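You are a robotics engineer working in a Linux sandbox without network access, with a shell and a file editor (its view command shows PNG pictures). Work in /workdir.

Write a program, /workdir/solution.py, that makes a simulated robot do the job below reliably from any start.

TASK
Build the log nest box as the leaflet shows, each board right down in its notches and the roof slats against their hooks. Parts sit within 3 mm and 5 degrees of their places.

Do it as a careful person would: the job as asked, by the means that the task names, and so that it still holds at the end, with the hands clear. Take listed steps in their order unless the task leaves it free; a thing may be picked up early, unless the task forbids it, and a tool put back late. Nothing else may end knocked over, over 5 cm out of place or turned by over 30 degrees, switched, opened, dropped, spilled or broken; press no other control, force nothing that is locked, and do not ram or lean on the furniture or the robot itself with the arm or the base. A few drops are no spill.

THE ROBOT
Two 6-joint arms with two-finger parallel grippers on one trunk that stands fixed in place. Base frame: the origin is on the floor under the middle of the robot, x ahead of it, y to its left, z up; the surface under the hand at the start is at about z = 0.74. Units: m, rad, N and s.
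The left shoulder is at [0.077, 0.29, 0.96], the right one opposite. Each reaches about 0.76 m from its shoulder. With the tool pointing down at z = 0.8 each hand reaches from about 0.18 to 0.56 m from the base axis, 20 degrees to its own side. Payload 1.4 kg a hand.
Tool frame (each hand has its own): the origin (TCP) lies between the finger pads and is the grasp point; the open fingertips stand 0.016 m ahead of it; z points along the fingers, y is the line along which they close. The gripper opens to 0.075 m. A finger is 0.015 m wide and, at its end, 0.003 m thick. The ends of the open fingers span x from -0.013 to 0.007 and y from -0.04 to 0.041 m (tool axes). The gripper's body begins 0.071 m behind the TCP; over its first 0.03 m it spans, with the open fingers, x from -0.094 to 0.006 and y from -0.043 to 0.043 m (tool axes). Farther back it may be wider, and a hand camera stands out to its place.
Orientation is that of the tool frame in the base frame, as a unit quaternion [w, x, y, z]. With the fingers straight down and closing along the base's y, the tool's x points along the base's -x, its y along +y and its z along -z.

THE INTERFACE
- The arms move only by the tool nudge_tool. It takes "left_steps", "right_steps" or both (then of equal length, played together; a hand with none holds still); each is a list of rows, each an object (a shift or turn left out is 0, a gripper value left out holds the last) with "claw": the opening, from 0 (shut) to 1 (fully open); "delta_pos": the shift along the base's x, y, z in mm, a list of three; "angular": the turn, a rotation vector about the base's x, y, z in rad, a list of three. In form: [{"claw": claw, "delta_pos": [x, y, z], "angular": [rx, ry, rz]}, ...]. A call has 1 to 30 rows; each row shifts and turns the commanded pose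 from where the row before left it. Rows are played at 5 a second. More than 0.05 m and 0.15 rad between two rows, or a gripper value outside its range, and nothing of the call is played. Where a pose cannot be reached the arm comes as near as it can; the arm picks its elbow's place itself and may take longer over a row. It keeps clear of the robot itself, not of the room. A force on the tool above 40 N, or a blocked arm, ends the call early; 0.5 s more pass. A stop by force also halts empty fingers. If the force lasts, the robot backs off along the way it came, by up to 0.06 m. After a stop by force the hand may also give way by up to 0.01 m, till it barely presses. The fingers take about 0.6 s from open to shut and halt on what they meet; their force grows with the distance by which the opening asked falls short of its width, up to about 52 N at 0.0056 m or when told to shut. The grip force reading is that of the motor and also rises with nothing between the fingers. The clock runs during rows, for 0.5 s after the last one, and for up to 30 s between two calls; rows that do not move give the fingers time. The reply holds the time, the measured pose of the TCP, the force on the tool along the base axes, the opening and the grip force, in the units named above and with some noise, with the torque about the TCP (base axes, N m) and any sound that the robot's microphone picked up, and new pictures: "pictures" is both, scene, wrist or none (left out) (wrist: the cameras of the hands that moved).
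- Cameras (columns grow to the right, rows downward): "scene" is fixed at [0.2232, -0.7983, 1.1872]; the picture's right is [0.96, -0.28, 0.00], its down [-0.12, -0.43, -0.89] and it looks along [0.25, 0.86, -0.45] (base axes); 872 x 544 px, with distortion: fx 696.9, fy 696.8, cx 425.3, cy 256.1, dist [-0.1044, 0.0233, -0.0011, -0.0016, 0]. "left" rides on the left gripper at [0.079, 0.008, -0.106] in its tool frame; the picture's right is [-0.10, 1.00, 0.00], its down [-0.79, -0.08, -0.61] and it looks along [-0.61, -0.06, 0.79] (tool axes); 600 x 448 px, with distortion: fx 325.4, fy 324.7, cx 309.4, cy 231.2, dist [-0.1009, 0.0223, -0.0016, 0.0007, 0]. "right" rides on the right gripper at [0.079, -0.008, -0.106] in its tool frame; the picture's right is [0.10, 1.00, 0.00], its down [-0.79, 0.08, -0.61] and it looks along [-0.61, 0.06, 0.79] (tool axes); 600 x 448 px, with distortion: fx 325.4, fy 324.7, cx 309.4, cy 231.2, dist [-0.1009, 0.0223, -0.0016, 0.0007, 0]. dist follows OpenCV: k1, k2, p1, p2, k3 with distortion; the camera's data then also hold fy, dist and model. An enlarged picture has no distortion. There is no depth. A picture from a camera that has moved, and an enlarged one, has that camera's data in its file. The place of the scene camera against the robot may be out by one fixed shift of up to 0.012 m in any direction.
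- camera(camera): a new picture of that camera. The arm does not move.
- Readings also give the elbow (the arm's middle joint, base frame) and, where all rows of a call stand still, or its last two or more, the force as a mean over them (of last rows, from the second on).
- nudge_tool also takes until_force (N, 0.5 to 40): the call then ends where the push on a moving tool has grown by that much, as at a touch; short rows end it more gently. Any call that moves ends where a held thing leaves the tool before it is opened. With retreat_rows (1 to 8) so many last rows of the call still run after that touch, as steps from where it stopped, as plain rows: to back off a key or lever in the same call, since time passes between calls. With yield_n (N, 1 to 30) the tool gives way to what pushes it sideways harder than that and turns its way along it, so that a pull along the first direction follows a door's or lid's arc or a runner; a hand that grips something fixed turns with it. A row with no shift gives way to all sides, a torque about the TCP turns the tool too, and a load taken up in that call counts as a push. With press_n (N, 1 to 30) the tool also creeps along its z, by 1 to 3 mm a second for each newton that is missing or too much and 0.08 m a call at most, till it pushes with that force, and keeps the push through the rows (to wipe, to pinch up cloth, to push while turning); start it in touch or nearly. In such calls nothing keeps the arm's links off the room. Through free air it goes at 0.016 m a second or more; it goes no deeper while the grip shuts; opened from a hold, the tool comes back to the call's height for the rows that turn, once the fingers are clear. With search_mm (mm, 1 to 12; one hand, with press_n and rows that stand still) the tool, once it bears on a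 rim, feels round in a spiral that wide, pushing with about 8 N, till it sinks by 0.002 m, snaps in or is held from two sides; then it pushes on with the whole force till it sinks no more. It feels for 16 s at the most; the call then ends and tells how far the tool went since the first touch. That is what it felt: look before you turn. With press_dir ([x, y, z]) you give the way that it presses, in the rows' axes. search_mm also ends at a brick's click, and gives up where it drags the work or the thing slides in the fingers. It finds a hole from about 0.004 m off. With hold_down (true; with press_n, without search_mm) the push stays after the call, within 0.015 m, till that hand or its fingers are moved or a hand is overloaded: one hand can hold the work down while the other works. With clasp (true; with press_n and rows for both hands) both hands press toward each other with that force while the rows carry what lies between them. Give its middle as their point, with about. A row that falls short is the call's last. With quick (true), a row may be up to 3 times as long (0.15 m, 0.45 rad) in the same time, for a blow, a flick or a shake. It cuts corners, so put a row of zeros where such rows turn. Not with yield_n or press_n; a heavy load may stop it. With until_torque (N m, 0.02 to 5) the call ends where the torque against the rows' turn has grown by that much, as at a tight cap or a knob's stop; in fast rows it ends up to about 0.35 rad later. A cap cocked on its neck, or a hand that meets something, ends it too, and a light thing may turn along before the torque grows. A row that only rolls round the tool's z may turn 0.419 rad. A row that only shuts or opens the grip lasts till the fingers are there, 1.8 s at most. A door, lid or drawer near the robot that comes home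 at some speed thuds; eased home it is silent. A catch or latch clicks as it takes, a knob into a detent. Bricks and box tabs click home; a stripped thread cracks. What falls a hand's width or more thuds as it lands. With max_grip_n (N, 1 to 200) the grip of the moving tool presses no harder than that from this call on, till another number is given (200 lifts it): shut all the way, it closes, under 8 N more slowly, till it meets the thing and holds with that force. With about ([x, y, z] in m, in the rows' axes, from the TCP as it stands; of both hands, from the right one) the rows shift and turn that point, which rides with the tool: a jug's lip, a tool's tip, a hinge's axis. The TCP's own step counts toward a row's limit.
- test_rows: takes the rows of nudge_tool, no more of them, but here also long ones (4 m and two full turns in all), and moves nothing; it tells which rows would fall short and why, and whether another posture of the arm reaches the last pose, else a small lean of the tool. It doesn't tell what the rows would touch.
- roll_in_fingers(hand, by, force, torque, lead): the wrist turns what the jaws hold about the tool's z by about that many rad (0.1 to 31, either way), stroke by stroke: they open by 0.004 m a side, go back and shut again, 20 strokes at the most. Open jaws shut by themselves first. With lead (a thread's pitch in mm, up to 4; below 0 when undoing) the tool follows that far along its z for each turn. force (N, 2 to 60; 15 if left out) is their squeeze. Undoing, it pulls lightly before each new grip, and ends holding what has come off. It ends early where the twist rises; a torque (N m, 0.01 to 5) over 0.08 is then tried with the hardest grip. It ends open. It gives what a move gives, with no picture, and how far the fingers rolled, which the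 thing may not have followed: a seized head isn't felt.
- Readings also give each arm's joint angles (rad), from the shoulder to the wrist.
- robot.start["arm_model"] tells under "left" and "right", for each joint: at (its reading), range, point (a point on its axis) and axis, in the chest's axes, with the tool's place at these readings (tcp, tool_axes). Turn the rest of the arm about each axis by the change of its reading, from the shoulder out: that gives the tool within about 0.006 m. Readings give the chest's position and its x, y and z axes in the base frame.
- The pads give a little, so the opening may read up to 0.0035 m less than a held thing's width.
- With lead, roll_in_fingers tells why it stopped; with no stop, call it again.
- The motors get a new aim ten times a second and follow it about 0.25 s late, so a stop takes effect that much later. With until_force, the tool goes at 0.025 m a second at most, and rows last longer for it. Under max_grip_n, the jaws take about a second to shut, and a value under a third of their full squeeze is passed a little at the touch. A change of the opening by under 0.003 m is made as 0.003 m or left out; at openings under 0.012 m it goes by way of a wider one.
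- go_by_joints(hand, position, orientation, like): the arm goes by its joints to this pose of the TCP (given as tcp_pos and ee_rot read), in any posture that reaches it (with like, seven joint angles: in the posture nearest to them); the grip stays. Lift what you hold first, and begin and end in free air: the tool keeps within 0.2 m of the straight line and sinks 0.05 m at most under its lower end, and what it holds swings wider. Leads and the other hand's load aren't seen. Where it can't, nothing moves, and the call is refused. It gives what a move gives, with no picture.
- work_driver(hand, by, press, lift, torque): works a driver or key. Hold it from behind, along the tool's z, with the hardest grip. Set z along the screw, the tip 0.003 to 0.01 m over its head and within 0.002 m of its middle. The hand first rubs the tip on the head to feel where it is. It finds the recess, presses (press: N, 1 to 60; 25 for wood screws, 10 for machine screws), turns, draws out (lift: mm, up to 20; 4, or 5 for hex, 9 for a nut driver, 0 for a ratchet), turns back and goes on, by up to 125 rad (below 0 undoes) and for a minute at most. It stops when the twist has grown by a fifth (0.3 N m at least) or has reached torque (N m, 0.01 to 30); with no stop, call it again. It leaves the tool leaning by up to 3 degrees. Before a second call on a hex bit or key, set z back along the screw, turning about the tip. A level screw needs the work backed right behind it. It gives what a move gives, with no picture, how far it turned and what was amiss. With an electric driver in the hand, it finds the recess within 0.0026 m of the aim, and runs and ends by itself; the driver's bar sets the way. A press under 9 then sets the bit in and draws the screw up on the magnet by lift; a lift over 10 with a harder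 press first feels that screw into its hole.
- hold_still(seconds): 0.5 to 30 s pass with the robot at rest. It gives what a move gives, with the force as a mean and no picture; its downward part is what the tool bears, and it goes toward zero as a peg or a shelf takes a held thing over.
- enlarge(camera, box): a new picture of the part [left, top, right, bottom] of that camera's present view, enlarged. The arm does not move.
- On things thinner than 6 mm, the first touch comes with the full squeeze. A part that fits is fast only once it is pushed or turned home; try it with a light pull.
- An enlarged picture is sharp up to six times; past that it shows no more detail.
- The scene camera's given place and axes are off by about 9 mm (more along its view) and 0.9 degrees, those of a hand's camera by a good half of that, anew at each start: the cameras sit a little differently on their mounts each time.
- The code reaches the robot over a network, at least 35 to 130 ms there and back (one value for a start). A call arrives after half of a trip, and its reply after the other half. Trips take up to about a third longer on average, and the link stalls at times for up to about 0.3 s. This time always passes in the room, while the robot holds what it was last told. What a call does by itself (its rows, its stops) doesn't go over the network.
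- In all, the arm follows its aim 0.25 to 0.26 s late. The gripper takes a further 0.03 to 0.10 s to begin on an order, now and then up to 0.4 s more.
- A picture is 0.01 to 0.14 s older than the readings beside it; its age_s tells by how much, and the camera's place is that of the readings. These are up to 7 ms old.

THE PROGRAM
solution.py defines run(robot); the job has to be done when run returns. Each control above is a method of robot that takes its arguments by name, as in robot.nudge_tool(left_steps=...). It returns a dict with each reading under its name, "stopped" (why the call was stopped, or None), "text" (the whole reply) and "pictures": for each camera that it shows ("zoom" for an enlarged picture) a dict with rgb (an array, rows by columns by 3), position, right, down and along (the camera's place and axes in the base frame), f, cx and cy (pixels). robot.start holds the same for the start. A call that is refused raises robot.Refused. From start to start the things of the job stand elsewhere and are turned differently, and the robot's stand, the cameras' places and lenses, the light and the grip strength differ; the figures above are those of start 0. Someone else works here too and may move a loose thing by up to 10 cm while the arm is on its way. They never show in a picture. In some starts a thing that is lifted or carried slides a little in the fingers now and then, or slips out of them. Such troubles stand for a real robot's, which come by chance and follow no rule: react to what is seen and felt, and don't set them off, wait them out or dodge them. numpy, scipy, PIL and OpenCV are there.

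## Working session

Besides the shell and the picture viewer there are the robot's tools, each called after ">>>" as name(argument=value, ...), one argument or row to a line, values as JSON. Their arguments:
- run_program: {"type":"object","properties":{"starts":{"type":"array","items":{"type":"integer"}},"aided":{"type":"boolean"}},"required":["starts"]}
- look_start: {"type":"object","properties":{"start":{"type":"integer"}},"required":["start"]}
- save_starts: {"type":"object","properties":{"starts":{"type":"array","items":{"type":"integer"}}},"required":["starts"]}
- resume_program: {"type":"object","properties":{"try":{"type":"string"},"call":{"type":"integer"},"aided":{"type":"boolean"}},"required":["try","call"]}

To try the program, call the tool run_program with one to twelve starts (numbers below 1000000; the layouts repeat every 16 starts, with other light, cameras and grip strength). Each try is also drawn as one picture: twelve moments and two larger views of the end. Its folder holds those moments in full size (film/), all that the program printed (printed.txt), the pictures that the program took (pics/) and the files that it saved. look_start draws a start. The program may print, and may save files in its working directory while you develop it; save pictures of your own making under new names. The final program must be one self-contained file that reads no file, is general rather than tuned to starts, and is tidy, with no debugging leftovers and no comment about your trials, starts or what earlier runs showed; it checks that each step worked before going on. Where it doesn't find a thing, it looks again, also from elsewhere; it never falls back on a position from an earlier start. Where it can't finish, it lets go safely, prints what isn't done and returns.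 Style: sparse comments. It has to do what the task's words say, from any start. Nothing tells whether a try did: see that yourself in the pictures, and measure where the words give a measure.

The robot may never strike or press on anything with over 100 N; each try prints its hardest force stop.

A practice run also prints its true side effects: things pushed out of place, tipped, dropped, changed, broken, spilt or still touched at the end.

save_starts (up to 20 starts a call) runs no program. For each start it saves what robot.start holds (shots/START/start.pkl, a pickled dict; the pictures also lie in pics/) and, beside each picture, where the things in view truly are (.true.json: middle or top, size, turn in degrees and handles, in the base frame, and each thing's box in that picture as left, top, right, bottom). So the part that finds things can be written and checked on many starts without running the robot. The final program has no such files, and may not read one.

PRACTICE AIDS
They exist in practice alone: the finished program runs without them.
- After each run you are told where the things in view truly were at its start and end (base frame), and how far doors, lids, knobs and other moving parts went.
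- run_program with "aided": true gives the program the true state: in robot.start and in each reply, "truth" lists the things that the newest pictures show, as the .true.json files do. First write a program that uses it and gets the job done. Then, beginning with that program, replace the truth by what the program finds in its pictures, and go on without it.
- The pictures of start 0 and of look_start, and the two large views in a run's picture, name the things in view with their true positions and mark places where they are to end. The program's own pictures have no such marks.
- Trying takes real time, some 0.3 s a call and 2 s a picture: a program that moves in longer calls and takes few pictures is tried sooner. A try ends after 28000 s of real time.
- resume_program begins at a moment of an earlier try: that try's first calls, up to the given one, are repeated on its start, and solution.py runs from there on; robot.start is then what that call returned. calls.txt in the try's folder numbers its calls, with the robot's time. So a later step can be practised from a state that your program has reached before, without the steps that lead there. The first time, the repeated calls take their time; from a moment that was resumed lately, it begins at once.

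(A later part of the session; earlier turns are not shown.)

```bash
cd /workdir && cat src/c_vision.py src/d_belief.py
```

```text
# ---------------------------------------------------------------- pictures and edge fitting

def camera_pose(picture):
    u, _, v = np.linalg.svd(np.array([picture["right"], picture["down"], picture["along"]]).T)
    return pose(picture["position"], u @ v)


class View:
    """An undistorted picture from a camera, with the hand that stands in its way."""

    def __init__(self, picture, camera, hand=None):
        self.rgb, self.camera, self.hand = picture["rgb"], camera, hand
        self.f, self.centre = picture["f"], np.array([picture["cx"], picture["cy"]])
        self.size = np.array(self.rgb.shape[1::-1])
        self.tone = np.log(cv2.GaussianBlur(self.rgb.astype(np.float32), (0, 0), 0.8) + 20)
        self.grid = np.mgrid[3:self.size[0]:6, 3:self.size[1]:6].reshape(2, -1).T.astype(float)

    def balance(self, mat, weight):
        """Makes the tones relative to the mat's shade. Refines that shade from this picture and returns it."""
        shades, rays = self.lookup(self.grid[None])[0] @ SHADE, self.rays(self.grid)
        hand, spots = cast(self.eye, rays, self.riders)[1] == 0, self.ground(rays)
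        if mat is None:
            mat = np.r_[4.7, np.median(shades[hand], 0)[1:] - self.hand.shades.mean(0)[1:]]
        shades, found = shades[~hand & (np.abs(spots[:, :2] - [0.4, 0]) < [0.2, 0.4]).all(1)], mat
        for window in (0.05, 0.035) if weight else (0.07, 0.045, 0.035):
            alike = shades[np.all(np.abs(shades - found) < [0.7, window, window], 1)]
            found = np.median(alike, 0) if len(alike) > 60 else found
        mat = np.r_[found[0], (mat[1:] * weight + found[1:] * (len(alike) + 1)) / (weight + len(alike) + 1)]
        self.tone -= (mat @ np.linalg.inv(SHADE)).astype(np.float32)
        return mat, weight + len(alike)

    @property
    def eye(self):
        return self.camera.T[:3, 3]

    @property
    def riders(self):
        return [Body(self.hand, self.camera.T @ inv(self.camera.local))] if self.hand else []

    def project(self, points):
        c = (points - self.eye) @ self.camera.T[:3, :3]
        return c[..., :2] / np.maximum(c[..., 2:], 1e-3) * self.f + self.centre, c[..., 2]

    def rays(self, pixels):
        c = np.concatenate([(pixels - self.centre) / self.f, np.ones(pixels.shape[:-1] + (1,))], -1)
        return c @ self.camera.T[:3, :3].T

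    def ground(self, rays, height=MAT):
        return self.eye + rays * (height - self.eye[2]) / np.minimum(rays[..., 2:], -1e-3)

    def inside(self, pixels, margin=2):
        return np.all((pixels >= margin) & (pixels <= self.size - 1 - margin), -1)

    def frames(self, shape, T):
        return self.inside(self.project(apply(T, shape.corners))[0], -4).all()

    def lookup(self, pixels):
        p = pixels.astype(np.float32)
        return cv2.remap(self.tone, p[..., 0], p[..., 1], cv2.INTER_LINEAR, borderMode=cv2.BORDER_REPLICATE)

    def patches(self):
        """For each kind of part, a half-size map of where its shades are near."""
        return {s: cv2.dilate(s.like(self.tone[::2, ::2]).astype(np.uint8), np.ones((3, 3))) for s in KIT}

    def halved(self, points):
        at = (self.project(points)[0].clip(-9, 9999) * 0.5 + 0.25).astype(np.int32).clip(0, self.size // 2 - 1)
        return at[..., 1], at[..., 0]

    def edge_maps(self):
        """Half-size maps of edges in brightness and in hue, one for each of twelve directions."""
        small = cv2.resize(self.tone, None, fx=0.5, fy=0.5, interpolation=cv2.INTER_AREA)
        small, maps = cv2.GaussianBlur(small, (0, 0), 0.5), []
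        for plane in (small.mean(2), 2 * (small[..., 0] - small[..., 1])):
            gx, gy = (cv2.Sobel(plane, cv2.CV_32F, *d, scale=0.125) for d in ((1, 0), (0, 1)))
            size = np.hypot(gx, gy) + 1e-6
            for a in np.arange(12) * 30 * DEG:
                facing = np.clip((gx * math.cos(a) + gy * math.sin(a)) / size, 0, 1) ** 6
                maps.append(cv2.GaussianBlur(facing * size / (size + 0.06), (0, 0), 0.8))
        maps = np.array(maps)
        maps[:, [0, -1]] = maps[:, :, [0, -1]] = 0
        return maps

    def segments(self):
        """Straight edges in the picture, longest first."""
        planes = self.tone.mean(2) * 95 + 150, (self.tone[..., 0] - self.tone[..., 1]) * 200 + 100
        found = [cv2.createLineSegmentDetector().detect(p.clip(0, 255).astype(np.uint8))[0] for p in planes]
        ends = np.vstack([np.zeros((0, 1, 4))] + [f for f in found if f is not None]).reshape(-1, 2, 2)
        length = np.linalg.norm(ends[:, 1] - ends[:, 0], axis=1)
        order = np.argsort(-length)
        return ends[order[length[order] > 22]]


def cast(origin, rays, bodies):
    """For each ray: the depth of the first hit, the body's index (or -1) and the face's normal."""
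    depth, index, normal = np.full(len(rays), np.inf), np.full(len(rays), -1), np.tile(Z, (len(rays), 1))
    for k, body in enumerate(bodies):
        shape, R = body.shape, body.T[:3, :3]
        o, d = (origin - body.T[:3, 3]) @ R, rays @ R + 1e-12
        a, b = (shape.low - o) / d, (shape.high - o) / d
        near, far = np.minimum(a, b).max(1), np.maximum(a, b).min(1)
        some = np.flatnonzero((near < far) & (far > 0) & (near < depth))
        if not len(some):
            continue
        slope = (d[some] @ shape.planes[..., :3].reshape(-1, 3).T).reshape(len(some), *shape.planes.shape[:2]) + 1e-15
        t = -(shape.planes[..., :3] @ o + shape.planes[..., 3]) / slope
        entry = np.where(slope < 0, t, -np.inf)
        first = entry.max(2)
        first[(first > np.where(slope > 0, t, np.inf).min(2)) | (first < 0)] = np.inf
        piece, rows = first.argmin(1), np.arange(len(some))
        hit = first[rows, piece] < depth[some]
        face = entry[rows, piece].argmax(1)
        depth[some[hit]], index[some[hit]] = first[rows, piece][hit], k
        normal[some[hit]] = shape.planes[piece[hit], face[hit], :3] @ R.T
    return depth, index, normal


def expected_tone(index, normal, bodies):
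    tones = np.array([b.shape.tone for b in bodies] + [np.zeros(3)])[index]
    return tones + np.log(0.65 + 0.35 * np.clip(normal[:, 2:], -0.5, 1))


class Edges:
    """Points on the edges of some bodies that one view should show, each with the contrast to expect."""

    def __init__(self, view, targets, others=(), spacing=6.0):
        riders = view.riders
        bodies = targets + [b for b in others if b not in targets] + riders
        self.view, self.targets = view, targets
        owner, local, tangent = [], [], []
        for k, body in enumerate(targets):
            ends = body.shape.edges
            px, depth = view.project(apply(body.T, ends))
            counts = np.minimum(np.linalg.norm(px[:, 1] - px[:, 0], axis=1) / spacing + 0.4, 70).astype(int)
            counts[depth.min(1) < 0.01] = 0
            which = np.repeat(np.arange(len(ends)), counts)
            along = (np.arange(len(which)) - np.repeat(np.cumsum(counts) - counts, counts) + 0.5) / counts[which]
            step = ends[which, 1] - ends[which, 0]
            owner.append(np.full(len(which), k))
            local.append(ends[which, 0] + along[:, None] * step)
            tangent.append(step / np.linalg.norm(step, axis=1, keepdims=True) @ body.T[:3, :3].T)
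        self.owner, self.local, tangent = np.concatenate(owner), np.vstack(local), np.vstack(tangent)
        points = self.points()
        px, depth = view.project(points)
        along = view.project(points + tangent * 1e-4)[0] - px
        self.normal = along[:, ::-1] * [1, -1] / (np.linalg.norm(along, axis=1, keepdims=True) + 1e-12)
        keep = view.inside(px, 4)
        keep[keep] = cast(view.eye, view.rays(px[keep]), bodies)[0] > depth[keep] - 0.6 * MM
        self.keep(keep)
        px, n = px[keep], keep.sum()
        offsets = np.array([-3.0, -0.6, 0.6, 3.0])[:, None, None]
        _, index, facing = cast(view.eye, view.rays(px + offsets * self.normal).reshape(-1, 3), bodies)
        tone, index = expected_tone(index, facing, bodies).reshape(4, n, 3), index.reshape(4, n)
        self.contrast = tone[2] - tone[1]
        self.open = (index[1] < 0) != (index[2] < 0)
        clutter = np.maximum(np.linalg.norm(tone[0] - tone[1], axis=1), np.linalg.norm(tone[3] - tone[2], axis=1))
        size = np.linalg.norm(self.contrast, axis=1)
        racked = points[keep, 2] < MAT + 0.009
        self.weight = np.clip(size / 0.5, 0, 1) * np.where(clutter > 0.15, 0.4, 1.0) * np.where(racked, 0.3, 1.0)
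        self.keep((size > 0.1) & np.all(index < len(bodies) - len(riders), 0))

    def keep(self, mask):
        for name in ("owner", "local", "normal", "contrast", "open", "weight"):
            if hasattr(self, name):
                setattr(self, name, getattr(self, name)[mask])

    def points(self):
        T = np.array([b.T for b in self.targets])[self.owner]
        return np.einsum("nij,nj->ni", T[:, :3, :3], self.local) + T[:, :3, 3]

    def match(self, reach):
        """Finds up to three candidate places for each point along its normal, with their strengths."""
        self.found = self.strength = np.zeros((0, 3))
        if not len(self.owner):
            return
        px = self.view.project(self.points())[0]
        offsets = np.arange(-reach - 1, reach + 1.01, 0.5)
        line = px[:, None] + offsets[None, :, None] * self.normal[:, None]
        side = 1.5 * (self.normal[:, ::-1] * [1, -1])[:, None]
        colour = np.exp(sum(self.view.lookup(line + k * side) for k in (-1, 0, 1)) / 3)
        slope = (colour[:, 4:] - colour[:, :-4]) / colour.mean(1, keepdims=True)
        unit = self.contrast / np.linalg.norm(self.contrast, axis=1, keepdims=True)
        unsigned = np.where(self.open, 0.6, 0.15)[:, None] * np.linalg.norm(slope, axis=2)
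        s = np.maximum(np.einsum("nkc,nc->nk", slope, unit), unsigned)
        peak = np.where((s[:, 1:-1] > s[:, :-2]) & (s[:, 1:-1] >= s[:, 2:]), s[:, 1:-1], 0)
        best = np.argsort(-peak, axis=1)[:, :3]
        a, b, c = (np.take_along_axis(s, best + k, 1) for k in range(3))
        fine = np.clip(0.5 * (a - c) / np.minimum(a - 2 * b + c, -1e-9), -0.5, 0.5)
        self.found = np.sum(px * self.normal, 1)[:, None] + offsets[best + 3] + 0.5 * fine
        strength = np.take_along_axis(peak, best, 1)
        self.strength = np.clip((strength - 0.03) / 0.12, 0, 1) * np.sqrt(strength / (strength[:, :1] + 1e-9))

    def residuals(self, scale):
        """The miss in pixels of the likeliest candidate of each point, and how much to believe it."""
        miss = self.found - np.sum(self.view.project(self.points())[0] * self.normal, 1)[:, None]
        belief = self.strength / (1 + (miss / scale) ** 2) ** 2
        pick = belief.argmax(1)[:, None]
        return np.take_along_axis(miss, pick, 1)[:, 0], np.take_along_axis(belief, pick, 1)[:, 0]

    def gradients(self):
        """The points, and how each one's pixel moves along its normal as it moves in the room."""
        points, R = self.points(), self.view.camera.T[:3, :3]
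        c = (points - self.view.eye) @ R
        g = np.c_[self.normal, -np.sum(self.normal * c[:, :2], 1) / c[:, 2]] * self.view.f / c[:, 2:]
        return points, g @ R.T

    def scores(self, points):
        """For each row of trial places (one for every point), how much like these edges the picture is there."""
        parts = np.c_[self.contrast.mean(1), 2 * (self.contrast[:, 0] - self.contrast[:, 1])]
        channel = np.abs(parts).argmax(1)
        toward = self.normal * np.sign(parts[np.arange(len(parts)), channel])[:, None]
        layer = channel * 12 + np.round(np.arctan2(toward[:, 1], toward[:, 0]) / (30 * DEG)).astype(int) % 12
        return self.view.edge_maps[(layer, *self.view.halved(points))] @ self.weight / (self.weight.sum() + 3)

    def tally(self):
        """For each body: how much edge should show, and how much of it does."""
        self.match(3)
        n = len(self.targets)
        return np.bincount(self.owner, self.weight, n), np.bincount(self.owner, self.residuals(1.5)[1] * self.weight, n)

    def agreement(self):
        """The share of the edges that shows: of all, and of those that fix the first body along its length."""
        self.match(3)
        belief, slope = self.residuals(1.5)[1], self.gradients()[1]
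        lengthwise = self.weight * (np.abs(slope @ self.targets[0].T[:3, 0]) > 0.25 * np.linalg.norm(slope, axis=1))
        return belief @ self.weight / (self.weight.sum() + 3), belief @ lengthwise / (lengthwise.sum() + 1)


def solve(view, bodies, others, means, covariance, stages=((8, 3.0), (4, 1.5), (3, 1.0))):
    """Moves the camera and the bodies to fit the picture, given their joint prior. Returns the new covariance."""
    things, information = [view.camera] + bodies, np.linalg.inv(covariance)
    for reach, scale in stages:
        edges = Edges(view, bodies, others)
        edges.match(reach)
        rows = np.arange(len(edges.owner))
        for step in range(5):
            miss, belief = edges.residuals(scale * max(1.0, 2.0 - 0.5 * step))
            points, slope = edges.gradients()
            origins = np.array([b.T[:3, 3] for b in bodies])[edges.owner]
            J = np.zeros((len(rows), len(things), 6))
            J[:, 0] = -np.c_[slope, np.cross(points - view.eye, slope)]
            J[rows, edges.owner + 1] = np.c_[slope, np.cross(points - origins, slope)]
            J, w = J.reshape(len(rows), 6 * len(things)), belief * edges.weight / (1.5 * scale) ** 2
            H = information + J.T @ (J * w[:, None])
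            pull = information @ np.concatenate([difference(T, t.T) for T, t in zip(means, things)])
            for thing, d in zip(things, np.linalg.solve(H, pull + J.T @ (miss * w)).reshape(-1, 6)):
                thing.T = nudged(thing.T, d)
    return np.linalg.inv(H)


def likeliest_motion(edges, T, covariance, samples=3000):
    """Tries motions of all the edges about T, drawn from a covariance, and returns the best as a transform."""
    edges.keep(np.arange(len(edges.owner)) % (len(edges.owner) // 160 + 1) == 0)
    levers, random = edges.points() - T[:3, 3], np.random.default_rng(0)
    root, best = np.linalg.cholesky(covariance), np.zeros((1, 6))
    for width in (1.3, 0.4, 0.15):
        z = np.vstack([best, best[np.arange(samples) % len(best)] + width * random.standard_normal((samples, 6))])
        d = z @ root.T
        moved = levers @ Rotation.from_rotvec(d[:, 3:]).as_matrix().transpose(0, 2, 1) + d[:, None, :3] + T[:3, 3]
        best = z[np.argsort(0.002 * (z * z).sum(1) - edges.scores(moved))[:10]]
    return nudged(T, root @ best[0]) @ inv(T)


def resting_guesses(view, segment, shape, rest, height):
    """Poses of a resting shape that lay one of its long upper edges on a straight edge in the picture."""
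    rays = view.rays(segment)
    n = np.cross(*rays)
    ends = apply(shift(z=height) @ rest, shape.edges)
    long = np.linalg.norm(ends[:, 1] - ends[:, 0], axis=1) > 0.07
    upper = ends[:, :, 2].max(1) > height + 0.011
    seen = set()
    for a, b in ends[long & upper]:
        u, middle = b - a, (a + b) / 2
        ray = rays.mean(0)
        on = view.eye + ray * (middle[2] - view.eye[2]) / ray[2]
        ratio = -n[2] * u[2] / (norm(n[:2]) * norm(u[:2]) + 1e-12)
        if abs(ratio) > 1 or ray[2] > -0.15:
            continue
        for sign in (1, -1):
            yaw = math.atan2(n[1], n[0]) - math.atan2(u[1], u[0]) + sign * math.acos(ratio)
            T = turn(Z * yaw)
            T = pose(on - apply(T, middle)) @ T @ shift(z=height) @ rest
            key = tuple(np.round(np.r_[T[:3, 3], np.sort(apply(T, shape.corners)[:, 0])[:8]], 4))
            if key not in seen:
                seen.add(key)
                yield T, np.cross(n, Z) / norm(n[:2])


def purity(view, body, others):
    """The share of what should show of a body that has its shades."""
    corners = view.project(apply(body.T, body.shape.corners))[0].clip(0, view.size - 1)
    pixels = np.stack(np.meshgrid(*np.linspace(corners.min(0), corners.max(0), 28).T), -1).reshape(-1, 2)
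    rays = view.rays(pixels)
    depth, index, _ = cast(view.eye, rays, [body] + [b for b in others if b is not body] + view.riders)
    racked = view.eye[2] + rays[:, 2] * depth.clip(0, 9) < MAT + 0.01 * (body.shape is not SLAT and body.T[2, 2] > 0.9)
    pixels = pixels[(index == 0) & ~racked] if np.any((index == 0) & ~racked) else pixels[index == 0]
    return body.shape.like(view.lookup(pixels[None])[0]).mean() if len(pixels) else 0.5


# ---------------------------------------------------------------- what is known, and how well

class Belief:
    """A Kalman filter over the arms' errors and the poses of cameras and parts. Parents come before their riders."""

    def __init__(self):
        self.sizes, self.P = {}, np.zeros((0, 0))

    def block(self, thing):
        start = sum(self.sizes[t] for t in itertools.takewhile(lambda t: t is not thing, self.sizes))
        return slice(start, start + self.sizes[thing])

    def add(self, thing, covariance):
        self.sizes[thing], self.P = len(covariance), block_diag(self.P, covariance)
        return thing

    def drop(self, thing):
        block = self.block(thing)
        self.P = np.delete(np.delete(self.P, block, 0), block, 1)
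        del self.sizes[thing]

    def blur(self, thing, covariance, keep=1.0):
        block = self.block(thing)
        self.P[block] *= np.reshape(keep, (-1, 1))
        self.P[:, block] *= keep
        self.P[block, block] += covariance

    def refresh(self):
        for thing in self.sizes:
            thing.refresh()

    def jacobian(self, thing):
        J = np.zeros((6, len(self.P)))
        J[:, self.block(thing)] = thing.levers()
        return J + carry(thing.T[:3, 3] - thing.parent.T[:3, 3]) @ self.jacobian(thing.parent) if thing.parent else J

    def between(self, thing, other):
        """The covariance of one thing's pose as seen from another."""
        J = self.jacobian(thing) - carry(thing.T[:3, 3] - other.T[:3, 3]) @ self.jacobian(other)
        return J @ self.P @ J.T

    def prior(self, things):
        """The things' joint prior, as poses, covariance and the gain that leads back to the state."""
        found = [t.T for t in things]
        self.refresh()
        means, J = [t.T for t in things], np.vstack([self.jacobian(t) for t in things])
        for thing, T in zip(things, found):
            thing.T = T
        S = J @ self.P @ J.T
        return means, S, np.linalg.solve(S, J @ self.P).T

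    def absorb(self, things, covariance):
        """Takes in the poses that the things have been fitted to, and their covariance."""
        means, S, gain = self.prior(things)
        step = gain @ np.concatenate([difference(t.T, T) for t, T in zip(things, means)])
        self.P -= gain @ (S - covariance) @ gain.T
        self.P = (self.P + self.P.T) / 2
        for thing in self.sizes:
            thing.correct(step[self.block(thing)])
        self.refresh()
```

```bash
cd /workdir && cat src/e_arm.py src/f_bench.py
```

```text
# ---------------------------------------------------------------- one arm

class Slipped(Exception):
    """A step did not go as planned; the scene has to be looked at again."""


class Arm:
    """Moves one hand to true poses. Its errors: joint offsets, sag per N m, backlash, the base's place, and the rest."""
    OFFSET, SAG, LASH, BASE, REST = slice(0, 6), slice(6, 12), slice(12, 18), slice(18, 24), slice(24, 30)
    USUAL = 1e-3 * np.ravel([[0, 0, 0, 55, 0, 0], [0, 0.8, 1, 12, 4, 0], [-2, 0, 0, 0, -1, 0], [15, 0, -2, 0, -7, 0], [0] * 6])
    SPREAD = 1e-3 * np.ravel([[20, 15, 15, 35, 50, 50], [0, 1, 1.5, 6, 5, 0], [1.5, 0, 0, 0, 1, 1], [7, 7, 6, 6, 6, 0],
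                              [1.2, 1.2, 1.2, 5, 5, 5]])
    parent = None

    def __init__(self, robot, side, belief):
        start = robot.start
        self.robot, self.side, self.belief = robot, side, belief
        self.sign = 1 if side == "left" else -1
        self.chain = Chain(start["arm_model"][side], start["chest position"])
        self.errors, self.lash, self.trim = self.USUAL.copy(), np.zeros(6), np.zeros(6)
        self.held, self.mat = None, (None, 0)
        self.read = self.command = self.reading(start)
        self.q, self.gap, self.T = self.chain.inverse(self.read), start[side + "_finger_gap"], self.truly(self.read)
        self.mount = inv(self.read) @ camera_pose(start["pictures"][side])
        belief.add(self, np.diag(self.SPREAD ** 2))
        loose = spun(self.mount) @ scatter((3, 3, 7), 0.35) @ spun(self.mount).T
        self.camera = belief.add(Body(None, self.T @ self.mount, self), loose)

    def reading(self, reply):
        return pose(reply[self.side + "_tcp_pos"], Rotation.from_quat(np.roll(reply[self.side + "_ee_rot"], -1)).as_matrix())

    def load(self, q):
        """Roughly the torque that gravity puts on each joint."""
        T, points, axes = self.chain.frames(q)
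        places = np.array([points[1:3].mean(0), points[2:4].mean(0), points[4], apply(T, [-0.04, 0, -0.12])])
        weights = np.outer([13.0, 9.0, 4.5, 10.0], -Z)
        return np.array([np.cross(places[k:] - p, weights[k:]).sum(0) @ a for k, p, a in zip((0, 0, 1, 2, 3, 3), points, axes)])

    def bent(self, q):
        return q + self.errors[self.OFFSET] + self.errors[self.SAG] * self.load(q) + self.errors[self.LASH] * self.lash

    def truly(self, read):
        q = self.chain.inverse(read)
        T = nudged(read, difference(self.chain.forward(self.bent(q)), self.chain.forward(q)))
        return nudged(T, carry(T[:3, 3] - self.chain.point[0]) @ self.errors[self.BASE] + self.errors[self.REST])

    def aim(self, T):
        """What the readings say when the tool is truly at T."""
        read = T
        for _ in range(3):
            read = nudged(read, difference(T, self.truly(read)))
        return read

    def slack(self, T, spare=0.012):
        """How far true poses stay from the joints' ends and from a straight elbow, where the errors grow."""
        q, reach = self.chain.solve(pose(-self.errors[self.BASE][:3]) @ T)
        q = q - self.bent(self.q) + self.q
        return np.minimum(reach - spare, 0.2 * np.minimum(q - self.chain.low, self.chain.high - q).min(-1))

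    @property
    def hand(self):
        return Body(make_hand(round(self.gap / MM)), self.T)

    def levers(self):
        T, points, axes = self.chain.frames(self.bent(self.q))
        J = np.c_[np.cross(axes, T[:3, 3] - points), axes].T
        return np.c_[J, J * self.load(self.q), J * self.lash, carry(T[:3, 3] - points[0]), np.eye(6)]

    def correct(self, d):
        self.errors += d

    def refresh(self):
        self.T = self.truly(self.read)

    def sense(self, read):
        """Takes a new reading; the part of the error that no joint explains fades with the way gone."""
        d, q = difference(read, self.read), self.chain.inverse(read)
        keep = np.ones(30)
        keep[self.REST] = math.exp(-norm(d[:3]) / 0.2 - norm(d[3:]))
        self.errors *= keep
        self.belief.blur(self, np.diag(self.SPREAD ** 2 * (1 - keep ** 2)), keep)
        self.lash = np.clip(self.lash + (q - self.q) / 0.004, -1, 1)
        self.read, self.q = read, q
        self.belief.refresh()

    def view(self):
        height, width = self.robot.start["pictures"][self.side]["rgb"].shape[:2]
        picture = self.robot.enlarge(camera=self.side, box=[0, 0, width, height])["pictures"]["zoom"]
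        self.sense(camera_pose(picture) @ inv(self.mount))
        view = View(picture, self.camera, self.hand.shape)
        self.mat = view.balance(*self.mat)
        return view

    def play(self, poses, gap=None, **options):
        """Runs through commanded poses, a row each. Returns why it stopped early, if it did."""
        for first in range(0, len(poses), 30):
            rows = []
            for T in poses[first:first + 30]:
                d, self.command = difference(T, self.command), T
                rows.append({"delta_pos": (d[:3] / MM).tolist(), "angular": d[3:].tolist()})
                if gap is not None:
                    rows[-1]["claw"] = min(gap / 0.075, 1.0)
            reply = self.robot.nudge_tool(**{self.side + "_steps": rows}, **options)
            self.gap, self.force = reply[self.side + "_finger_gap"], np.array(reply[self.side + "_force"])
            self.sense(self.reading(reply))
            stopped = reply["stopped"] or ("out of reach" if "out of reach" in reply["text"] else None)
            if stopped:
                self.command = self.read
                return stopped
        return None

    def rows(self, joints, step):
        """Commanded poses along straight legs in joint space, easing in and out of the whole way."""
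        joints = np.array(joints)
        fine = np.vstack([np.linspace(a, b, 8, endpoint=False) for a, b in zip(joints, joints[1:])] + [joints[-1]])
        poses = [self.chain.forward(q) for q in fine]
        moves = np.array([difference(b, a) for a, b in zip(poses, poses[1:])])
        way = np.cumsum(np.maximum(np.linalg.norm(moves[:, :3], axis=1) / step, np.linalg.norm(moves[:, 3:], axis=1) / 0.13))
        count = int(way[-1] + 1.7)
        sizes = np.minimum(1.0, 0.55 * (1 + np.minimum(np.arange(count), np.arange(count)[::-1])))
        sizes = sizes if sizes.sum() >= way[-1] else np.r_[sizes[:1], 1.0, sizes[1:]]
        marks = np.cumsum(sizes) / sizes.sum() * way[-1]
        return [self.chain.forward([np.interp(m, np.r_[0, way], column) for column in fine.T]) for m in marks]

    def move(self, *stations, step=0.04, gap=None):
        """Goes through true poses by the joints."""
        self.trim = np.zeros(6)
        joints = [self.chain.inverse(T) for T in [self.command] + [self.aim(T) for T in stations]]
        return self.play(self.rows(np.clip(joints, self.chain.low + 0.01, self.chain.high - 0.01), step), gap)

    def glide(self, *stations, step=0.012, gap=None, **options):
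        """Goes through true poses in straight lines."""
        poses = [self.command]
        for T in stations:
            goal = nudged(self.aim(T), self.trim)
            d = difference(goal, poses[-1])
            poses += between(poses[-1], goal, 1 + int(max(norm(d[:3]), 0.25 * norm(d[3:])) / step))
        return self.play(poses[1:], gap, **options)

    def miss(self, T):
        d = difference(T, self.T)
        return norm(d[:3] * [1, 1, 0.4]) + 0.04 * norm(d[3:])

    def settle(self, T, tolerance, tries=3):
        """Works against the joints' friction until the tool is at T."""
        if norm(difference(nudged(self.aim(T), self.trim), self.command)[:3]) > 0.5 * tolerance and self.miss(T) > tolerance:
            self.glide(T)
        for _ in range(tries):
            if DEBUG: DEBUG('   settle', np.r_[difference(self.T, T)[:3] / MM, difference(self.T, T)[3:] / DEG])
            if self.miss(T) < tolerance:
                break
            self.trim = np.clip(self.trim + 0.55 * difference(T, self.T), -0.008, 0.008)
            self.glide(T)

    def grip(self, gap, **options):
        return self.play([self.command], gap, **options)


# ---------------------------------------------------------------- finding and following the parts

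ON_MAT, ANYHOW = scatter((30, 30, 0.3), (0.25, 0.25, 15)), scatter((30, 30, 8), (6, 6, 15))


class Bench:
    """The parts that have been seen, kept up to date from the hands' cameras."""

    def __init__(self, robot):
        self.belief = Belief()
        self.arms = [Arm(robot, side, self.belief) for side in ("left", "right")]

    @property
    def parts(self):
        return [t for t in self.belief.sizes if isinstance(t, Body) and t.shape in KIT]

    def family(self, body):
        return [body] + [p for p in self.parts if p.parent is body]

    def fit(self, view, bodies, others):
        """Fits camera and bodies to the picture without yet believing it; returns their covariance."""
        means, covariance, _ = self.belief.prior([view.camera] + bodies)
        return solve(view, bodies, others, means, covariance)

    def align(self, view, bodies, others, move_camera):
        """A coarse search, for when the bodies may show many pixels from where they are expected."""
        edges = Edges(view, bodies, others)
        if not len(edges.owner):
            return
        lead = bodies[np.bincount(edges.owner, edges.weight).argmax()]
        covariance = self.belief.between(lead, view.camera)
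        reach = np.sqrt(np.trace(covariance[:3, :3]) + 0.003 * np.trace(covariance[3:, 3:]))
        if reach * view.f / norm(lead.T[:3, 3] - view.eye) > 4:
            motion = likeliest_motion(edges, lead.T, covariance)
            riding = [p for p in self.parts if p.parent is view.camera.parent]
            for thing in [view.camera] + riding if move_camera else bodies:
                thing.T = (inv(motion) if move_camera else motion) @ thing.T

    def see_fingers(self, view):
        """Finds where the camera really sits on its hand."""
        hand, arm = view.hand, view.camera.parent
        fingers, view.hand = self.belief.add(Body(hand, arm.T, arm), scatter(0.3, 0.1)), None
        self.align(view, [fingers], [], True)
        covariance = self.fit(view, [fingers], [])
        if Edges(view, [fingers]).agreement()[0] > 0.5:
            self.belief.absorb([view.camera, fingers], covariance)
        self.belief.drop(fingers)
        self.belief.refresh()
        view.hand = hand

    def follow(self, view):
        """Fits the known parts to a picture. Returns those it confirms and those it contradicts."""
        parts, doubted = self.parts, []
        due = Edges(view, parts).tally()[0] if parts else []
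        seen = [p for p, d in zip(parts, due) if d > 4]
        while seen:
            self.belief.refresh()
            fixed = [p for p in seen if not isinstance(p.parent, Arm)]
            for group in [fixed] + [[p] for p in seen if p not in fixed]:
                if group:
                    self.align(view, group, parts, group is fixed)
            covariance = self.fit(view, seen, parts)
            due, shown = Edges(view, seen, parts).tally()
            poor = [s < 0.35 * d or s < 0.6 * d and purity(view, p, parts) < 0.35 for p, d, s in zip(seen, due, shown)]
            if not any(poor):
                self.belief.absorb([view.camera] + seen, covariance)
                for part, gain in zip(seen, shown - 0.5 * due):
                    part.trust = min(part.trust + gain, 100)
                break
            doubted += [p for p, bad, d in zip(seen, poor, due) if bad and d > 15]
            seen = [p for p, bad in zip(seen, poor) if not bad]
        self.belief.refresh()
        return seen, doubted

    def rate(self, view, body, others):
        """How far the picture speaks for a fitted body; nothing if it speaks against it."""
        edges = Edges(view, [body], others)
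        (whole, ends), pure = edges.agreement(), purity(view, body, others)
        if DEBUG: VERBOSE and DEBUG('  rate', body.shape.name, body.T, whole, ends, pure, edges.weight.sum())
        return (whole * pure - 0.4) * edges.weight.sum() * (whole > 0.6 and ends > 0.42 and pure > 0.7), whole * pure

    def try_out(self, view, shape, T, rest):
        """Fits a guessed part, on the mat if that will do, else at any height. Keeps it if the picture bears it out."""
        flat, trials = level(*T[:2, 3], MAT, heading(T @ inv(rest))) @ rest, []
        rivals = [p for p in self.parts if overlap(Body(shape, T), p)]
        others = [p for p in self.parts if p not in rivals]
        if any(p.shape is shape or p.parent for p in rivals):
            return False
        for covariance, handicap in ((ON_MAT, 1.0), (ANYHOW, 0.85)):
            body = self.belief.add(Body(shape, flat), covariance)
            body.T = T
            self.fit(view, [body], others)
            fitted = self.fit(view, [body], others)
            rating, share = self.rate(view, body, others)
            rivals = [p for p in self.parts if p is not body and overlap(body, p)]
            if rating > sum(p.trust for p in rivals) and not any(p.parent for p in rivals):
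                trials.append((rating * handicap, covariance, body.T, view.camera.T, fitted, rivals))
            self.belief.drop(body)
            self.belief.refresh()
            if not 0.25 < share < 0.8:
                break
        if trials:
            rating, covariance, T, camera, fitted, rivals = max(trials, key=lambda t: t[0])
            body = self.belief.add(Body(shape, flat), covariance)
            body.T, body.trust, view.camera.T = T, rating, camera
            self.belief.absorb([view.camera, body], fitted)
            if DEBUG: DEBUG('found', shape.name, body.T, rating, len(rivals))
            for rival in rivals:
                self.forget(rival)
        return bool(trials)

    def forget(self, part):
        if DEBUG: DEBUG('lost', part.shape.name, part.T)
        for body in self.family(part):
            self.belief.drop(body)

    def unexplained(self, view, segment):
        """The tones beside a straight edge, unless known parts or the hand account for it."""
        across = np.diff(segment, axis=0)[0, ::-1] * [1, -1]
        pixels = np.linspace(*segment, 7)[1:-1, None] + np.outer((-3, 3), across / norm(across))
        hit = cast(view.eye, view.rays(pixels.reshape(-1, 2)), self.parts + view.riders)[1].reshape(5, 2) >= 0
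        return np.median(view.lookup(pixels), 0)[hit.mean(0) < 0.5] if hit.any(1).mean() < 0.7 else np.zeros((0, 3))

    def guesses(self, view, shapes):
        """Likely poses of parts on the straight edges that no known part explains, best first."""
        found, slides = [], np.arange(-0.066, 0.067, 0.003)
        for segment in view.segments:
            spot = view.ground(view.rays(segment.mean(0)), MAT + 0.02)
            if not (0.1 < spot[0] < 0.75 and abs(spot[1]) < 0.65) or norm(spot - view.eye) > 0.6:
                continue
            tones = self.unexplained(view, segment)
            for shape, rest in [(s, rest) for s in shapes if s.like(tones).any() for rest in s.rests]:
                for T, along in resting_guesses(view, segment, shape, rest, MAT):
                    moves = np.outer(slides, along)[:, None]
                    cover = view.patches[shape][view.halved(apply(T, shape.skin[::3]) + moves)].mean(1)
                    if cover.max() > 0.55:
                        edges = Edges(view, [Body(shape, T)], spacing=9.0)
                        scores = edges.scores(edges.points() + moves) * cover * (edges.weight.sum() > 10)
                        T = pose(moves[scores.argmax(), 0]) @ T
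                        if view.frames(shape, T):
                            found.append((scores.max(), shape, T, rest, segment))
        return sorted(found, key=lambda g: -g[0])

    def discover(self, view, shapes):
        """Adds the parts of these shapes that the picture shows and that are not known yet."""
        camera, failed = view.camera.T, []
        for score, shape, T, rest, segment in self.guesses(view, shapes):
            if score < 0.12 or len(failed) > 12:
                break
            again = any(r is rest and norm(T[:3, 3] - p) < 0.012 for r, p in failed)
            if again or not len(self.unexplained(view, segment)):
                continue
            if not self.try_out(view, shape, T, rest):
                failed.append((rest, T[:3, 3]))
            elif norm(rotvec(view.camera.T @ inv(camera))) > DEG:
                return self.discover(view, shapes)

    def missing(self):
        return [s for s in KIT if sum(p.shape is s and p.trust > 15 for p in self.parts) < s.count]

    def look(self, arm, search=False, fingers=False):
        view = arm.view()
        if fingers:
            self.see_fingers(view)
        seen, doubted = self.follow(view)
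        for part in doubted:
            self.forget(part)
        if search and self.missing():
            self.discover(view, self.missing())
        return view
```

```bash
cd /workdir && cat src/g_plan.py tmp/dev.py tmp/exp4.py tmp/t33.py
```

```text
# ---------------------------------------------------------------- the house, and ways to take hold of its parts

Slot = collections.namedtuple("Slot", "shape local stage")
Grasp = collections.namedtuple("Grasp", "tool width opening cost")
Hold = collections.namedtuple("Hold", "arm grasp twin")


def make_slots():
    """Where the parts belong on the floor, in the leaflet's order."""
    slots = []
    for k in range(5):
        board = shift(y=52 * MM, z=(34.8 + 20 * k) * MM)
        slots += [Slot(BOARD, turn(Z * (90 * (k + 1) + side) * DEG) @ board, k) for side in (0, 180)]
    slots += [Slot(GABLE, shift(y=side * MM, z=115 * MM), 5) for side in (52, -52)]
    for stage, up in ((6, 19), (7, 57)):
        slat = shift(72 * MM, 0, 132 * MM) @ turn(Y * 35 * DEG) @ shift(-up * MM) @ turn(Z * 90 * DEG)
        slots += [Slot(SLAT, turn(Z * side * DEG) @ slat, stage) for side in (0, 180)]
    return slots + [Slot(RIDGE, shift(z=162.8 * MM) @ turn(Z * 90 * DEG), 8)]


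def make_grasps(width, places, roll=0, margins=(20,), cost=0.0):
    """Grasps with the fingertips at (x, y, z) mm of a part rolled about its length, at various leans of the hand."""
    leans = {0: 0.1, -10: 0.0, -20: 0.1, -30: 0.4, -38: 0.9, 10: 0.5, 20: 1.0, 30: 1.6}
    tip = shift(-1.5 * MM, 0, -16 * MM)
    return [Grasp(turn(X * roll * DEG) @ pose(np.array(place) * MM) @ DOWN @ turn(Y * lean * DEG) @ tip,
                  width * MM, min(width + margin, 75) * MM, cost + extra + 0.2 * k + (margins[0] - margin) * 0.08)
            for k, place in enumerate(places) for lean, extra in leans.items() for margin in margins]


SLOTS = make_slots()
GRASPS = {
    FLOOR: make_grasps(12, [(x, y, 17.5) for x in (-15, 10) for y in (52, -52)]),
    BOARD: make_grasps(12, [(-15, 0, -3), (0, 0, -3), (-30, 0, -3)], margins=(22,)),
    GABLE: make_grasps(12, [(-27, 0, 20), (24, 0, 20)], margins=(22,)),
    SLAT: make_grasps(38, [(-15, 0, -1.5), (0, 0, -1.5), (-32, 0, -1.5)], margins=(18, 9)),
    RIDGE: make_grasps(42, [(-15, 0, 26), (0, 0, 26), (-32, 0, 26)], margins=(18, 9)),
}
HOUSE = Shape("house", BOARD.shades.T, [extrude(rect(-82, 82, -80, 80), 2, 0, 150), extrude(rect(-20, 20, -78, 78), 2, 150, 190)])
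HANDOVER = 6.0


def tool_poses(shape, T):
    """The tool's pose for every twin pose of a part and every grasp."""
    return T[..., None, None, :, :] @ shape.twins[:, None] @ np.array([g.tool for g in GRASPS[shape]])


def raised(T, height):
    """Tool poses backed off as nearly upward as the fingers can slide along what lies between them."""
    away = Z - T[..., :3, 1] * T[..., 2:3, 1]
    T = T.copy()
    T[..., :3, 3] += height * away / (np.linalg.norm(away, axis=-1, keepdims=True) + 1e-9)
    return T


def reach_costs(arm, shape, T):
    """What each grasp on a part at T costs this arm, for all that its reach says."""
    tools = tool_poses(shape, T)
    slack = np.minimum(arm.slack(tools), arm.slack(raised(tools, 0.045)) + 0.002)
    cost = np.array([g.cost for g in GRASPS[shape]]) + 40 * np.maximum(0.025 - slack, 0)
    return np.where((slack > 0.003) & (tools[..., 2, 2] < -0.5), cost, np.inf)


def room_for(arm, hand, tools, obstacles):
    """How far the hand and the forearm stay from the obstacles at each of these poses."""
    room, forearm = clearance(hand, tools, obstacles), arm.chain.forearm(tools)
    for body in obstacles:
        points = apply(inv(body.T), forearm.reshape(-1, 3))
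        room = np.minimum(room, body.shape.distance(points).reshape(forearm.shape[:2]).min(0) - 0.04)
    return room


def lowest(shape, poses):
    return (poses[..., 2, :3] @ shape.corners.T).min(-1) + poses[..., 2, 3]


def grasp_costs(arm, shape, T, obstacles, least=0.003, opening=None):
    """The same, with the room around the hand counted in."""
    costs, tools = reach_costs(arm, shape, T), tool_poses(shape, T)
    openings = np.array([opening or g.opening for g in GRASPS[shape]])
    for gap in set(openings):
        hand, which = make_hand(round(gap / MM)), np.isfinite(costs) & (openings == gap)
        if which.any():
            way = np.concatenate([raised(tools[which], h) for h in (0, 0.02, 0.045)])
            room = room_for(arm, hand, way, obstacles).reshape(3, -1).min(0)
            floats = lowest(hand, tools[which]) > min(lowest(shape, T), MAT) - 0.001
            costs[which] += np.where((room > least) & floats, 120 * np.maximum(0.012 - room, 0), np.inf)
    return costs


def find_route(arm, goal, hand, obstacles):
    """Stations on a short way to the goal that keeps the hand and what it holds clear of everything."""
    def room(poses):
        space, low = room_for(arm, hand, poses, obstacles), lowest(hand, poses)
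        if arm.held:
            carried = poses @ arm.held.local
            space = np.minimum(space, clearance(arm.held.shape, carried, obstacles))
            low = np.minimum(low, lowest(arm.held.shape, carried))
        return space, low

    def clear(i, j):
        poses = np.array([arm.chain.forward(q) for q in np.linspace(joints[i], joints[j], 2 + int(lengths[i, j] * 2.5))])
        gone = np.linalg.norm((poses[:, None] - ends)[..., :2, :] @ [0.06, 0, 0, 1], axis=2)
        space, low = room(poses)
        return (np.all(space > np.minimum(0.022, (end_space - 0.002 + 0.3 * gone).min(1)))
                and np.all(low > np.minimum(MAT + 0.07, (end_low - 0.004 + 0.5 * gone).min(1))))

    ends, random = np.array([arm.T, goal]), np.random.default_rng(0)
    end_space, end_low = room(ends)
    nodes = [shift(z=h) @ T for T in ends for h in (0.03, 0.06, 0.1)]
    for share, lift, pull, tilt in random.uniform([-0.6, 0.02, -0.03, -0.1], [1.6, 0.2, 0.12, 0.6], (160, 4)):
        T = arm.chain.forward(np.clip([1 - share, share], 0, 1) @ arm.chain.inverse(ends))
        out = (T[:3, 3] - arm.chain.point[0]) * [1, 1, 0]
        nodes.append(nudged(T, np.r_[lift * Z - pull * out / norm(out), tilt * np.cross(out, Z) / norm(out)]))
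    nodes = np.array(nodes)
    nodes = nodes[arm.slack(nodes, 0.002) > 0.004]
    nodes = np.concatenate([ends, nodes[room(nodes)[0] > min(0.02, end_space.min())][:70]])
    joints = arm.chain.inverse(nodes)
    lengths = 1 + np.linalg.norm((joints[:, None] - joints) * [10, 9, 8, 6, 6, 5], axis=2)
    checked = set()
    for _ in range(300):
        before = shortest_path(lengths, indices=1, return_predecessors=True)[1]
        if before[0] < 0:
            break
        path = [0]
        while path[-1] != 1:
            path.append(before[path[-1]])
        blocked = next((leg for leg in zip(path, path[1:]) if leg not in checked and (checked.add(leg) or not clear(*leg))), None)
        if blocked is None:
            return nodes[path[1:]]
        lengths[blocked] = lengths[blocked[::-1]] = np.inf
    raise Slipped(f"no clear way for the {arm.side} hand")
import glob,pickle,json,time,sys
DEBUG=None;VERBOSE=False
for f in sorted(glob.glob('/workdir/src/[a-y]_*.py')): exec(compile(open(f).read(),f,'exec'))
np.set_printoptions(precision=2,suppress=True,linewidth=170)
def draw(view,bodies,sc=2,wire=False,gamma=.7):
    im=cv2.resize((255*(view.rgb[...,::-1]/255.)**gamma).astype(np.uint8),None,fx=sc,fy=sc,interpolation=cv2.INTER_CUBIC)
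    if not bodies: return im
    e=Edges(view,list(bodies))
    if len(e.owner):
        px=view.project(e.points())[0]
        e.match(3); m,b=e.residuals(1.0)
        for p,bb in zip(px,b):
            cv2.circle(im,tuple(np.round(((p+.5)*sc-.5)*16).astype(int)),int(1.1*16),(0,255,0) if bb>.3 else (255,0,255),-1,cv2.LINE_AA,4)
    for b in bodies if wire else []:
        px,d=view.project(apply(b.T,b.shape.edges))
        for (a,c),dd in zip(px,d):
            if dd.min()>.01: cv2.line(im,tuple(np.round(((a+.5)*sc-.5)*16).astype(int)),tuple(np.round(((c+.5)*sc-.5)*16).astype(int)),(255,255,0),1,cv2.LINE_AA,4)
    return im
def mont(ims,nc,out='/workdir/tmp/a.png',maxw=1800):
    h=max(i.shape[0] for i in ims); w=max(i.shape[1] for i in ims); nr=(len(ims)+nc-1)//nc
    M=np.zeros((nr*h,nc*w,3),np.uint8)
    for k,i in enumerate(ims): M[k//nc*h:k//nc*h+i.shape[0],k%nc*w:k%nc*w+i.shape[1]]=i
    if M.shape[1]>maxw: M=cv2.resize(M,None,fx=maxw/M.shape[1],fy=maxw/M.shape[1],interpolation=cv2.INTER_AREA)
    cv2.imwrite(out,M)
def tcp(r,h):
    e=r[h+'_ee_rot']; return pose(r[h+'_tcp_pos'],Rotation.from_quat([*e[1:],e[0]]).as_matrix())
def fmt(T): return '(%.1f %.1f %.1f | %.1f tilt %.1f)'%(*(T[:3,3]*1000),heading(T)/DEG,math.acos(min(1,abs(T[2,2])))/DEG)
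def show(*a): print(*[fmt(x) if isinstance(x,np.ndarray) and x.shape==(4,4) else '%.2f'%x if isinstance(x,float) else x for x in a])
def load(run):
    d=f'/workdir/runs/{run}'; start,calls=pickle.load(open(d+'/log.pkl','rb'))
    return d,start,calls
def picture(d,calls,i):
    p=dict(calls[i][2]['pictures']['zoom']); p['rgb']=cv2.imread(sorted(glob.glob(d+'/pics/*_zoom.png'),key=lambda f:int(f.split('/')[-1].split('_')[0]))[sum(c[0]=='enlarge' for c in calls[:i])])[...,::-1].copy(); return p
class Fake:
    Refused=ValueError
    def __init__(s,start): s.start=start
    def enlarge(s,**k): return {'pictures':{'zoom':s.pic}}
class Replay:
    """plays back a run's replies, whatever is asked"""
    Refused=ValueError
    def __init__(s,run): s.d,s.start,s.calls=load(run); s.i=0
    def __getattr__(s,name):
        def call(**k):
            if s.i>=len(s.calls): raise EOFError
            c=s.calls[s.i]; assert c[0]==name,(s.i,c[0],name)
            r=dict(c[2])
            if name=='enlarge': r['pictures']={'zoom':picture(s.d,s.calls,s.i)}
            s.i+=1; return r
        return call
def tool(x,y,z,yaw=0,pitch=0,roll=0): return level(x,y,z,yaw*DEG)@DOWN@turn(Y*pitch*DEG)@turn(X*roll*DEG)
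def grasp(x,z,flip=0,pitch=0,y=0): return turn(Z*flip*math.pi)@shift(x*MM,y*MM,z*MM)@DOWN@turn(Y*pitch*DEG)@shift(-1.5*MM,0,-16*MM)
def up(T,mm): return shift(z=mm*MM)@T
def err(a,T): 
    d=difference(a.T,T); return np.r_[d[:3]/MM,d[3:]/DEG]
def run(robot):
    B=Bench(robot); L,R=B.arms
    B.look(L,False,True); B.look(R,False,True)
    R.move(tool(.22,-.5,.97,-45,0))
    for x,y,z,yaw,p in ((.22,.24,.97,-10,0),(.40,.16,.97,-40,-10),(.24,.40,.97,0,0)):
        L.move(tool(x,y,z,yaw,p)); B.look(L,True,True)
    F=[p for p in B.parts if p.shape is FLOOR][0]; DEBUG('floor',F.T,len(B.parts))
    g=max((grasp(0,17.5,f,0,y) for f in (0,1) for y in (52,-52)),key=lambda g:L.chain.slack(F.T@g)+0.1*(F.T@g)[1,3])
    L.move(up(F.T@g,110),gap=.034); B.look(L,False,True)
    L.move(up(F.T@g,35)); DEBUG('err',err(L,up(F.T@g,35))); B.look(L)
    for k in range(3):
        L.move(up(F.T@g,24)); DEBUG('err',err(L,up(F.T@g,24)))
    B.look(L); DEBUG('err',err(L,up(F.T@g,24)))
    L.move(F.T@g); DEBUG('err',err(L,F.T@g),L.force); L.move(F.T@g); DEBUG('err',err(L,F.T@g),L.force)
    L.grip(0); DEBUG('gap',L.gap*1000,err(L,F.T@g),L.force); L.view()
    T0=F.T.copy()
    L.move(up(T0@g,30)); DEBUG('err',err(L,up(T0@g,30)),L.force); L.view()
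    T1=level(.42,.0,MAT,heading(T0)-50*DEG)
    L.move(up(T1@g,30)); L.view(); L.move(up(T1@g,-1)); DEBUG('err',err(L,T1@g),L.force)
    L.grip(.034); DEBUG('err',err(L,T1@g),L.force)
    F.local=T1; B.belief.blur(F,scatter((5,5,.3),(.2,.2,3))); B.belief.refresh()
    L.move(up(T1@g,100)); B.look(L); DEBUG('floor',F.T,T1)
    b=min((p for p in B.parts if p.shape is BOARD),key=lambda p:norm(p.T[:2,3]-[.27,.19]))
    g=max((grasp(-20,-3,f) for f in (0,1)),key=lambda g:L.chain.slack(b.T@g))
    L.move(up(L.T,20),up(b.T@g,100)); B.look(L)
    for k in range(2):
        L.move(up(b.T@g,30)); DEBUG('err',err(L,up(b.T@g,30)))
    B.look(L); DEBUG('err',err(L,up(b.T@g,30)))
    L.move(b.T@g); DEBUG('err',err(L,b.T@g),L.force)
    L.grip(0); DEBUG('gap',L.gap*1000,err(L,b.T@g),L.force)
    local=inv(L.T)@b.T; B.belief.drop(b); b=B.belief.add(Body(BOARD,L.T@inv(g),L),scatter((3,0.3,3),(1,3,.5)))
    B.look(L); DEBUG('in hand',inv(g)@inv(b.local)@np.eye(4),difference(b.local,inv(g))*1000)
    L.move(up(L.T,90)); B.look(L); DEBUG('in hand',difference(b.local,inv(g))*1000)
    slots=[shift(x*MM,0,34.8*MM)@turn(Z*a*math.pi/2) for x in (52,-52) for a in (1,-1)]
    S=max(slots,key=lambda S:L.chain.slack(F.T@S@g))
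    at=lambda h:up(F.T@S,h)@inv(b.local)
    L.move(at(70)); B.look(L)
    for h in (32,24,24,24):
        L.move(at(h)); DEBUG('err',h,err(L,at(h))); B.look(L); DEBUG('   seen',err(L,at(h)),difference(b.local,inv(g))*1000)
    for h in (14,4,-4):
        L.move(at(h)); DEBUG('err',h,err(L,at(0)),L.force); B.look(L); DEBUG('   seen',err(L,at(0)),difference(b.local,inv(g))*1000)
    L.grip(.034); DEBUG('err',err(L,at(0)),L.force)
    T=b.T; B.belief.drop(b); b=B.belief.add(Body(BOARD,F.T@S,F),scatter(2,2))
    L.move(up(L.T,60)); B.look(L); DEBUG('placed',difference(b.local,S)*1000,F.T)
    L.move(tool(.22,.24,.97,-10,0)); B.look(L); DEBUG('placed',difference(b.local,S)*1000,F.T)
exec(open('/workdir/tmp/t19.py').read().split("if __name__")[0])
d,start,calls=load('011_start0');B=Bench(Fake(start));L,R=B.arms
for s,T in truth(0): B.belief.add(Body(s,T),scatter(.3,.3))
T=L.T;q=L.chain.inverse(T);print(L.chain.frames(q)[1][2:5],L.chain.forearm(T[None])[[0,5,6],0],len(make_hand(34).skin))
for p in B.parts:
    t=time.time();c=[grasp_costs(a,p.shape,p.T,[o for o in B.parts if o is not p]) for a in B.arms]
    show(p.shape.name,p.T,[(round(float(x.min()),2),int(np.isfinite(x).sum())) for x in c],time.time()-t)
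p=B.parts[10];c=grasp_costs(L,p.shape,p.T,[]);k=np.unravel_index(c.argmin(),c.shape)
t=time.time();r=find_route(L,raised(tool_poses(p.shape,p.T)[k],.04),make_hand(34),B.parts);show(*r,time.time()-t)
```

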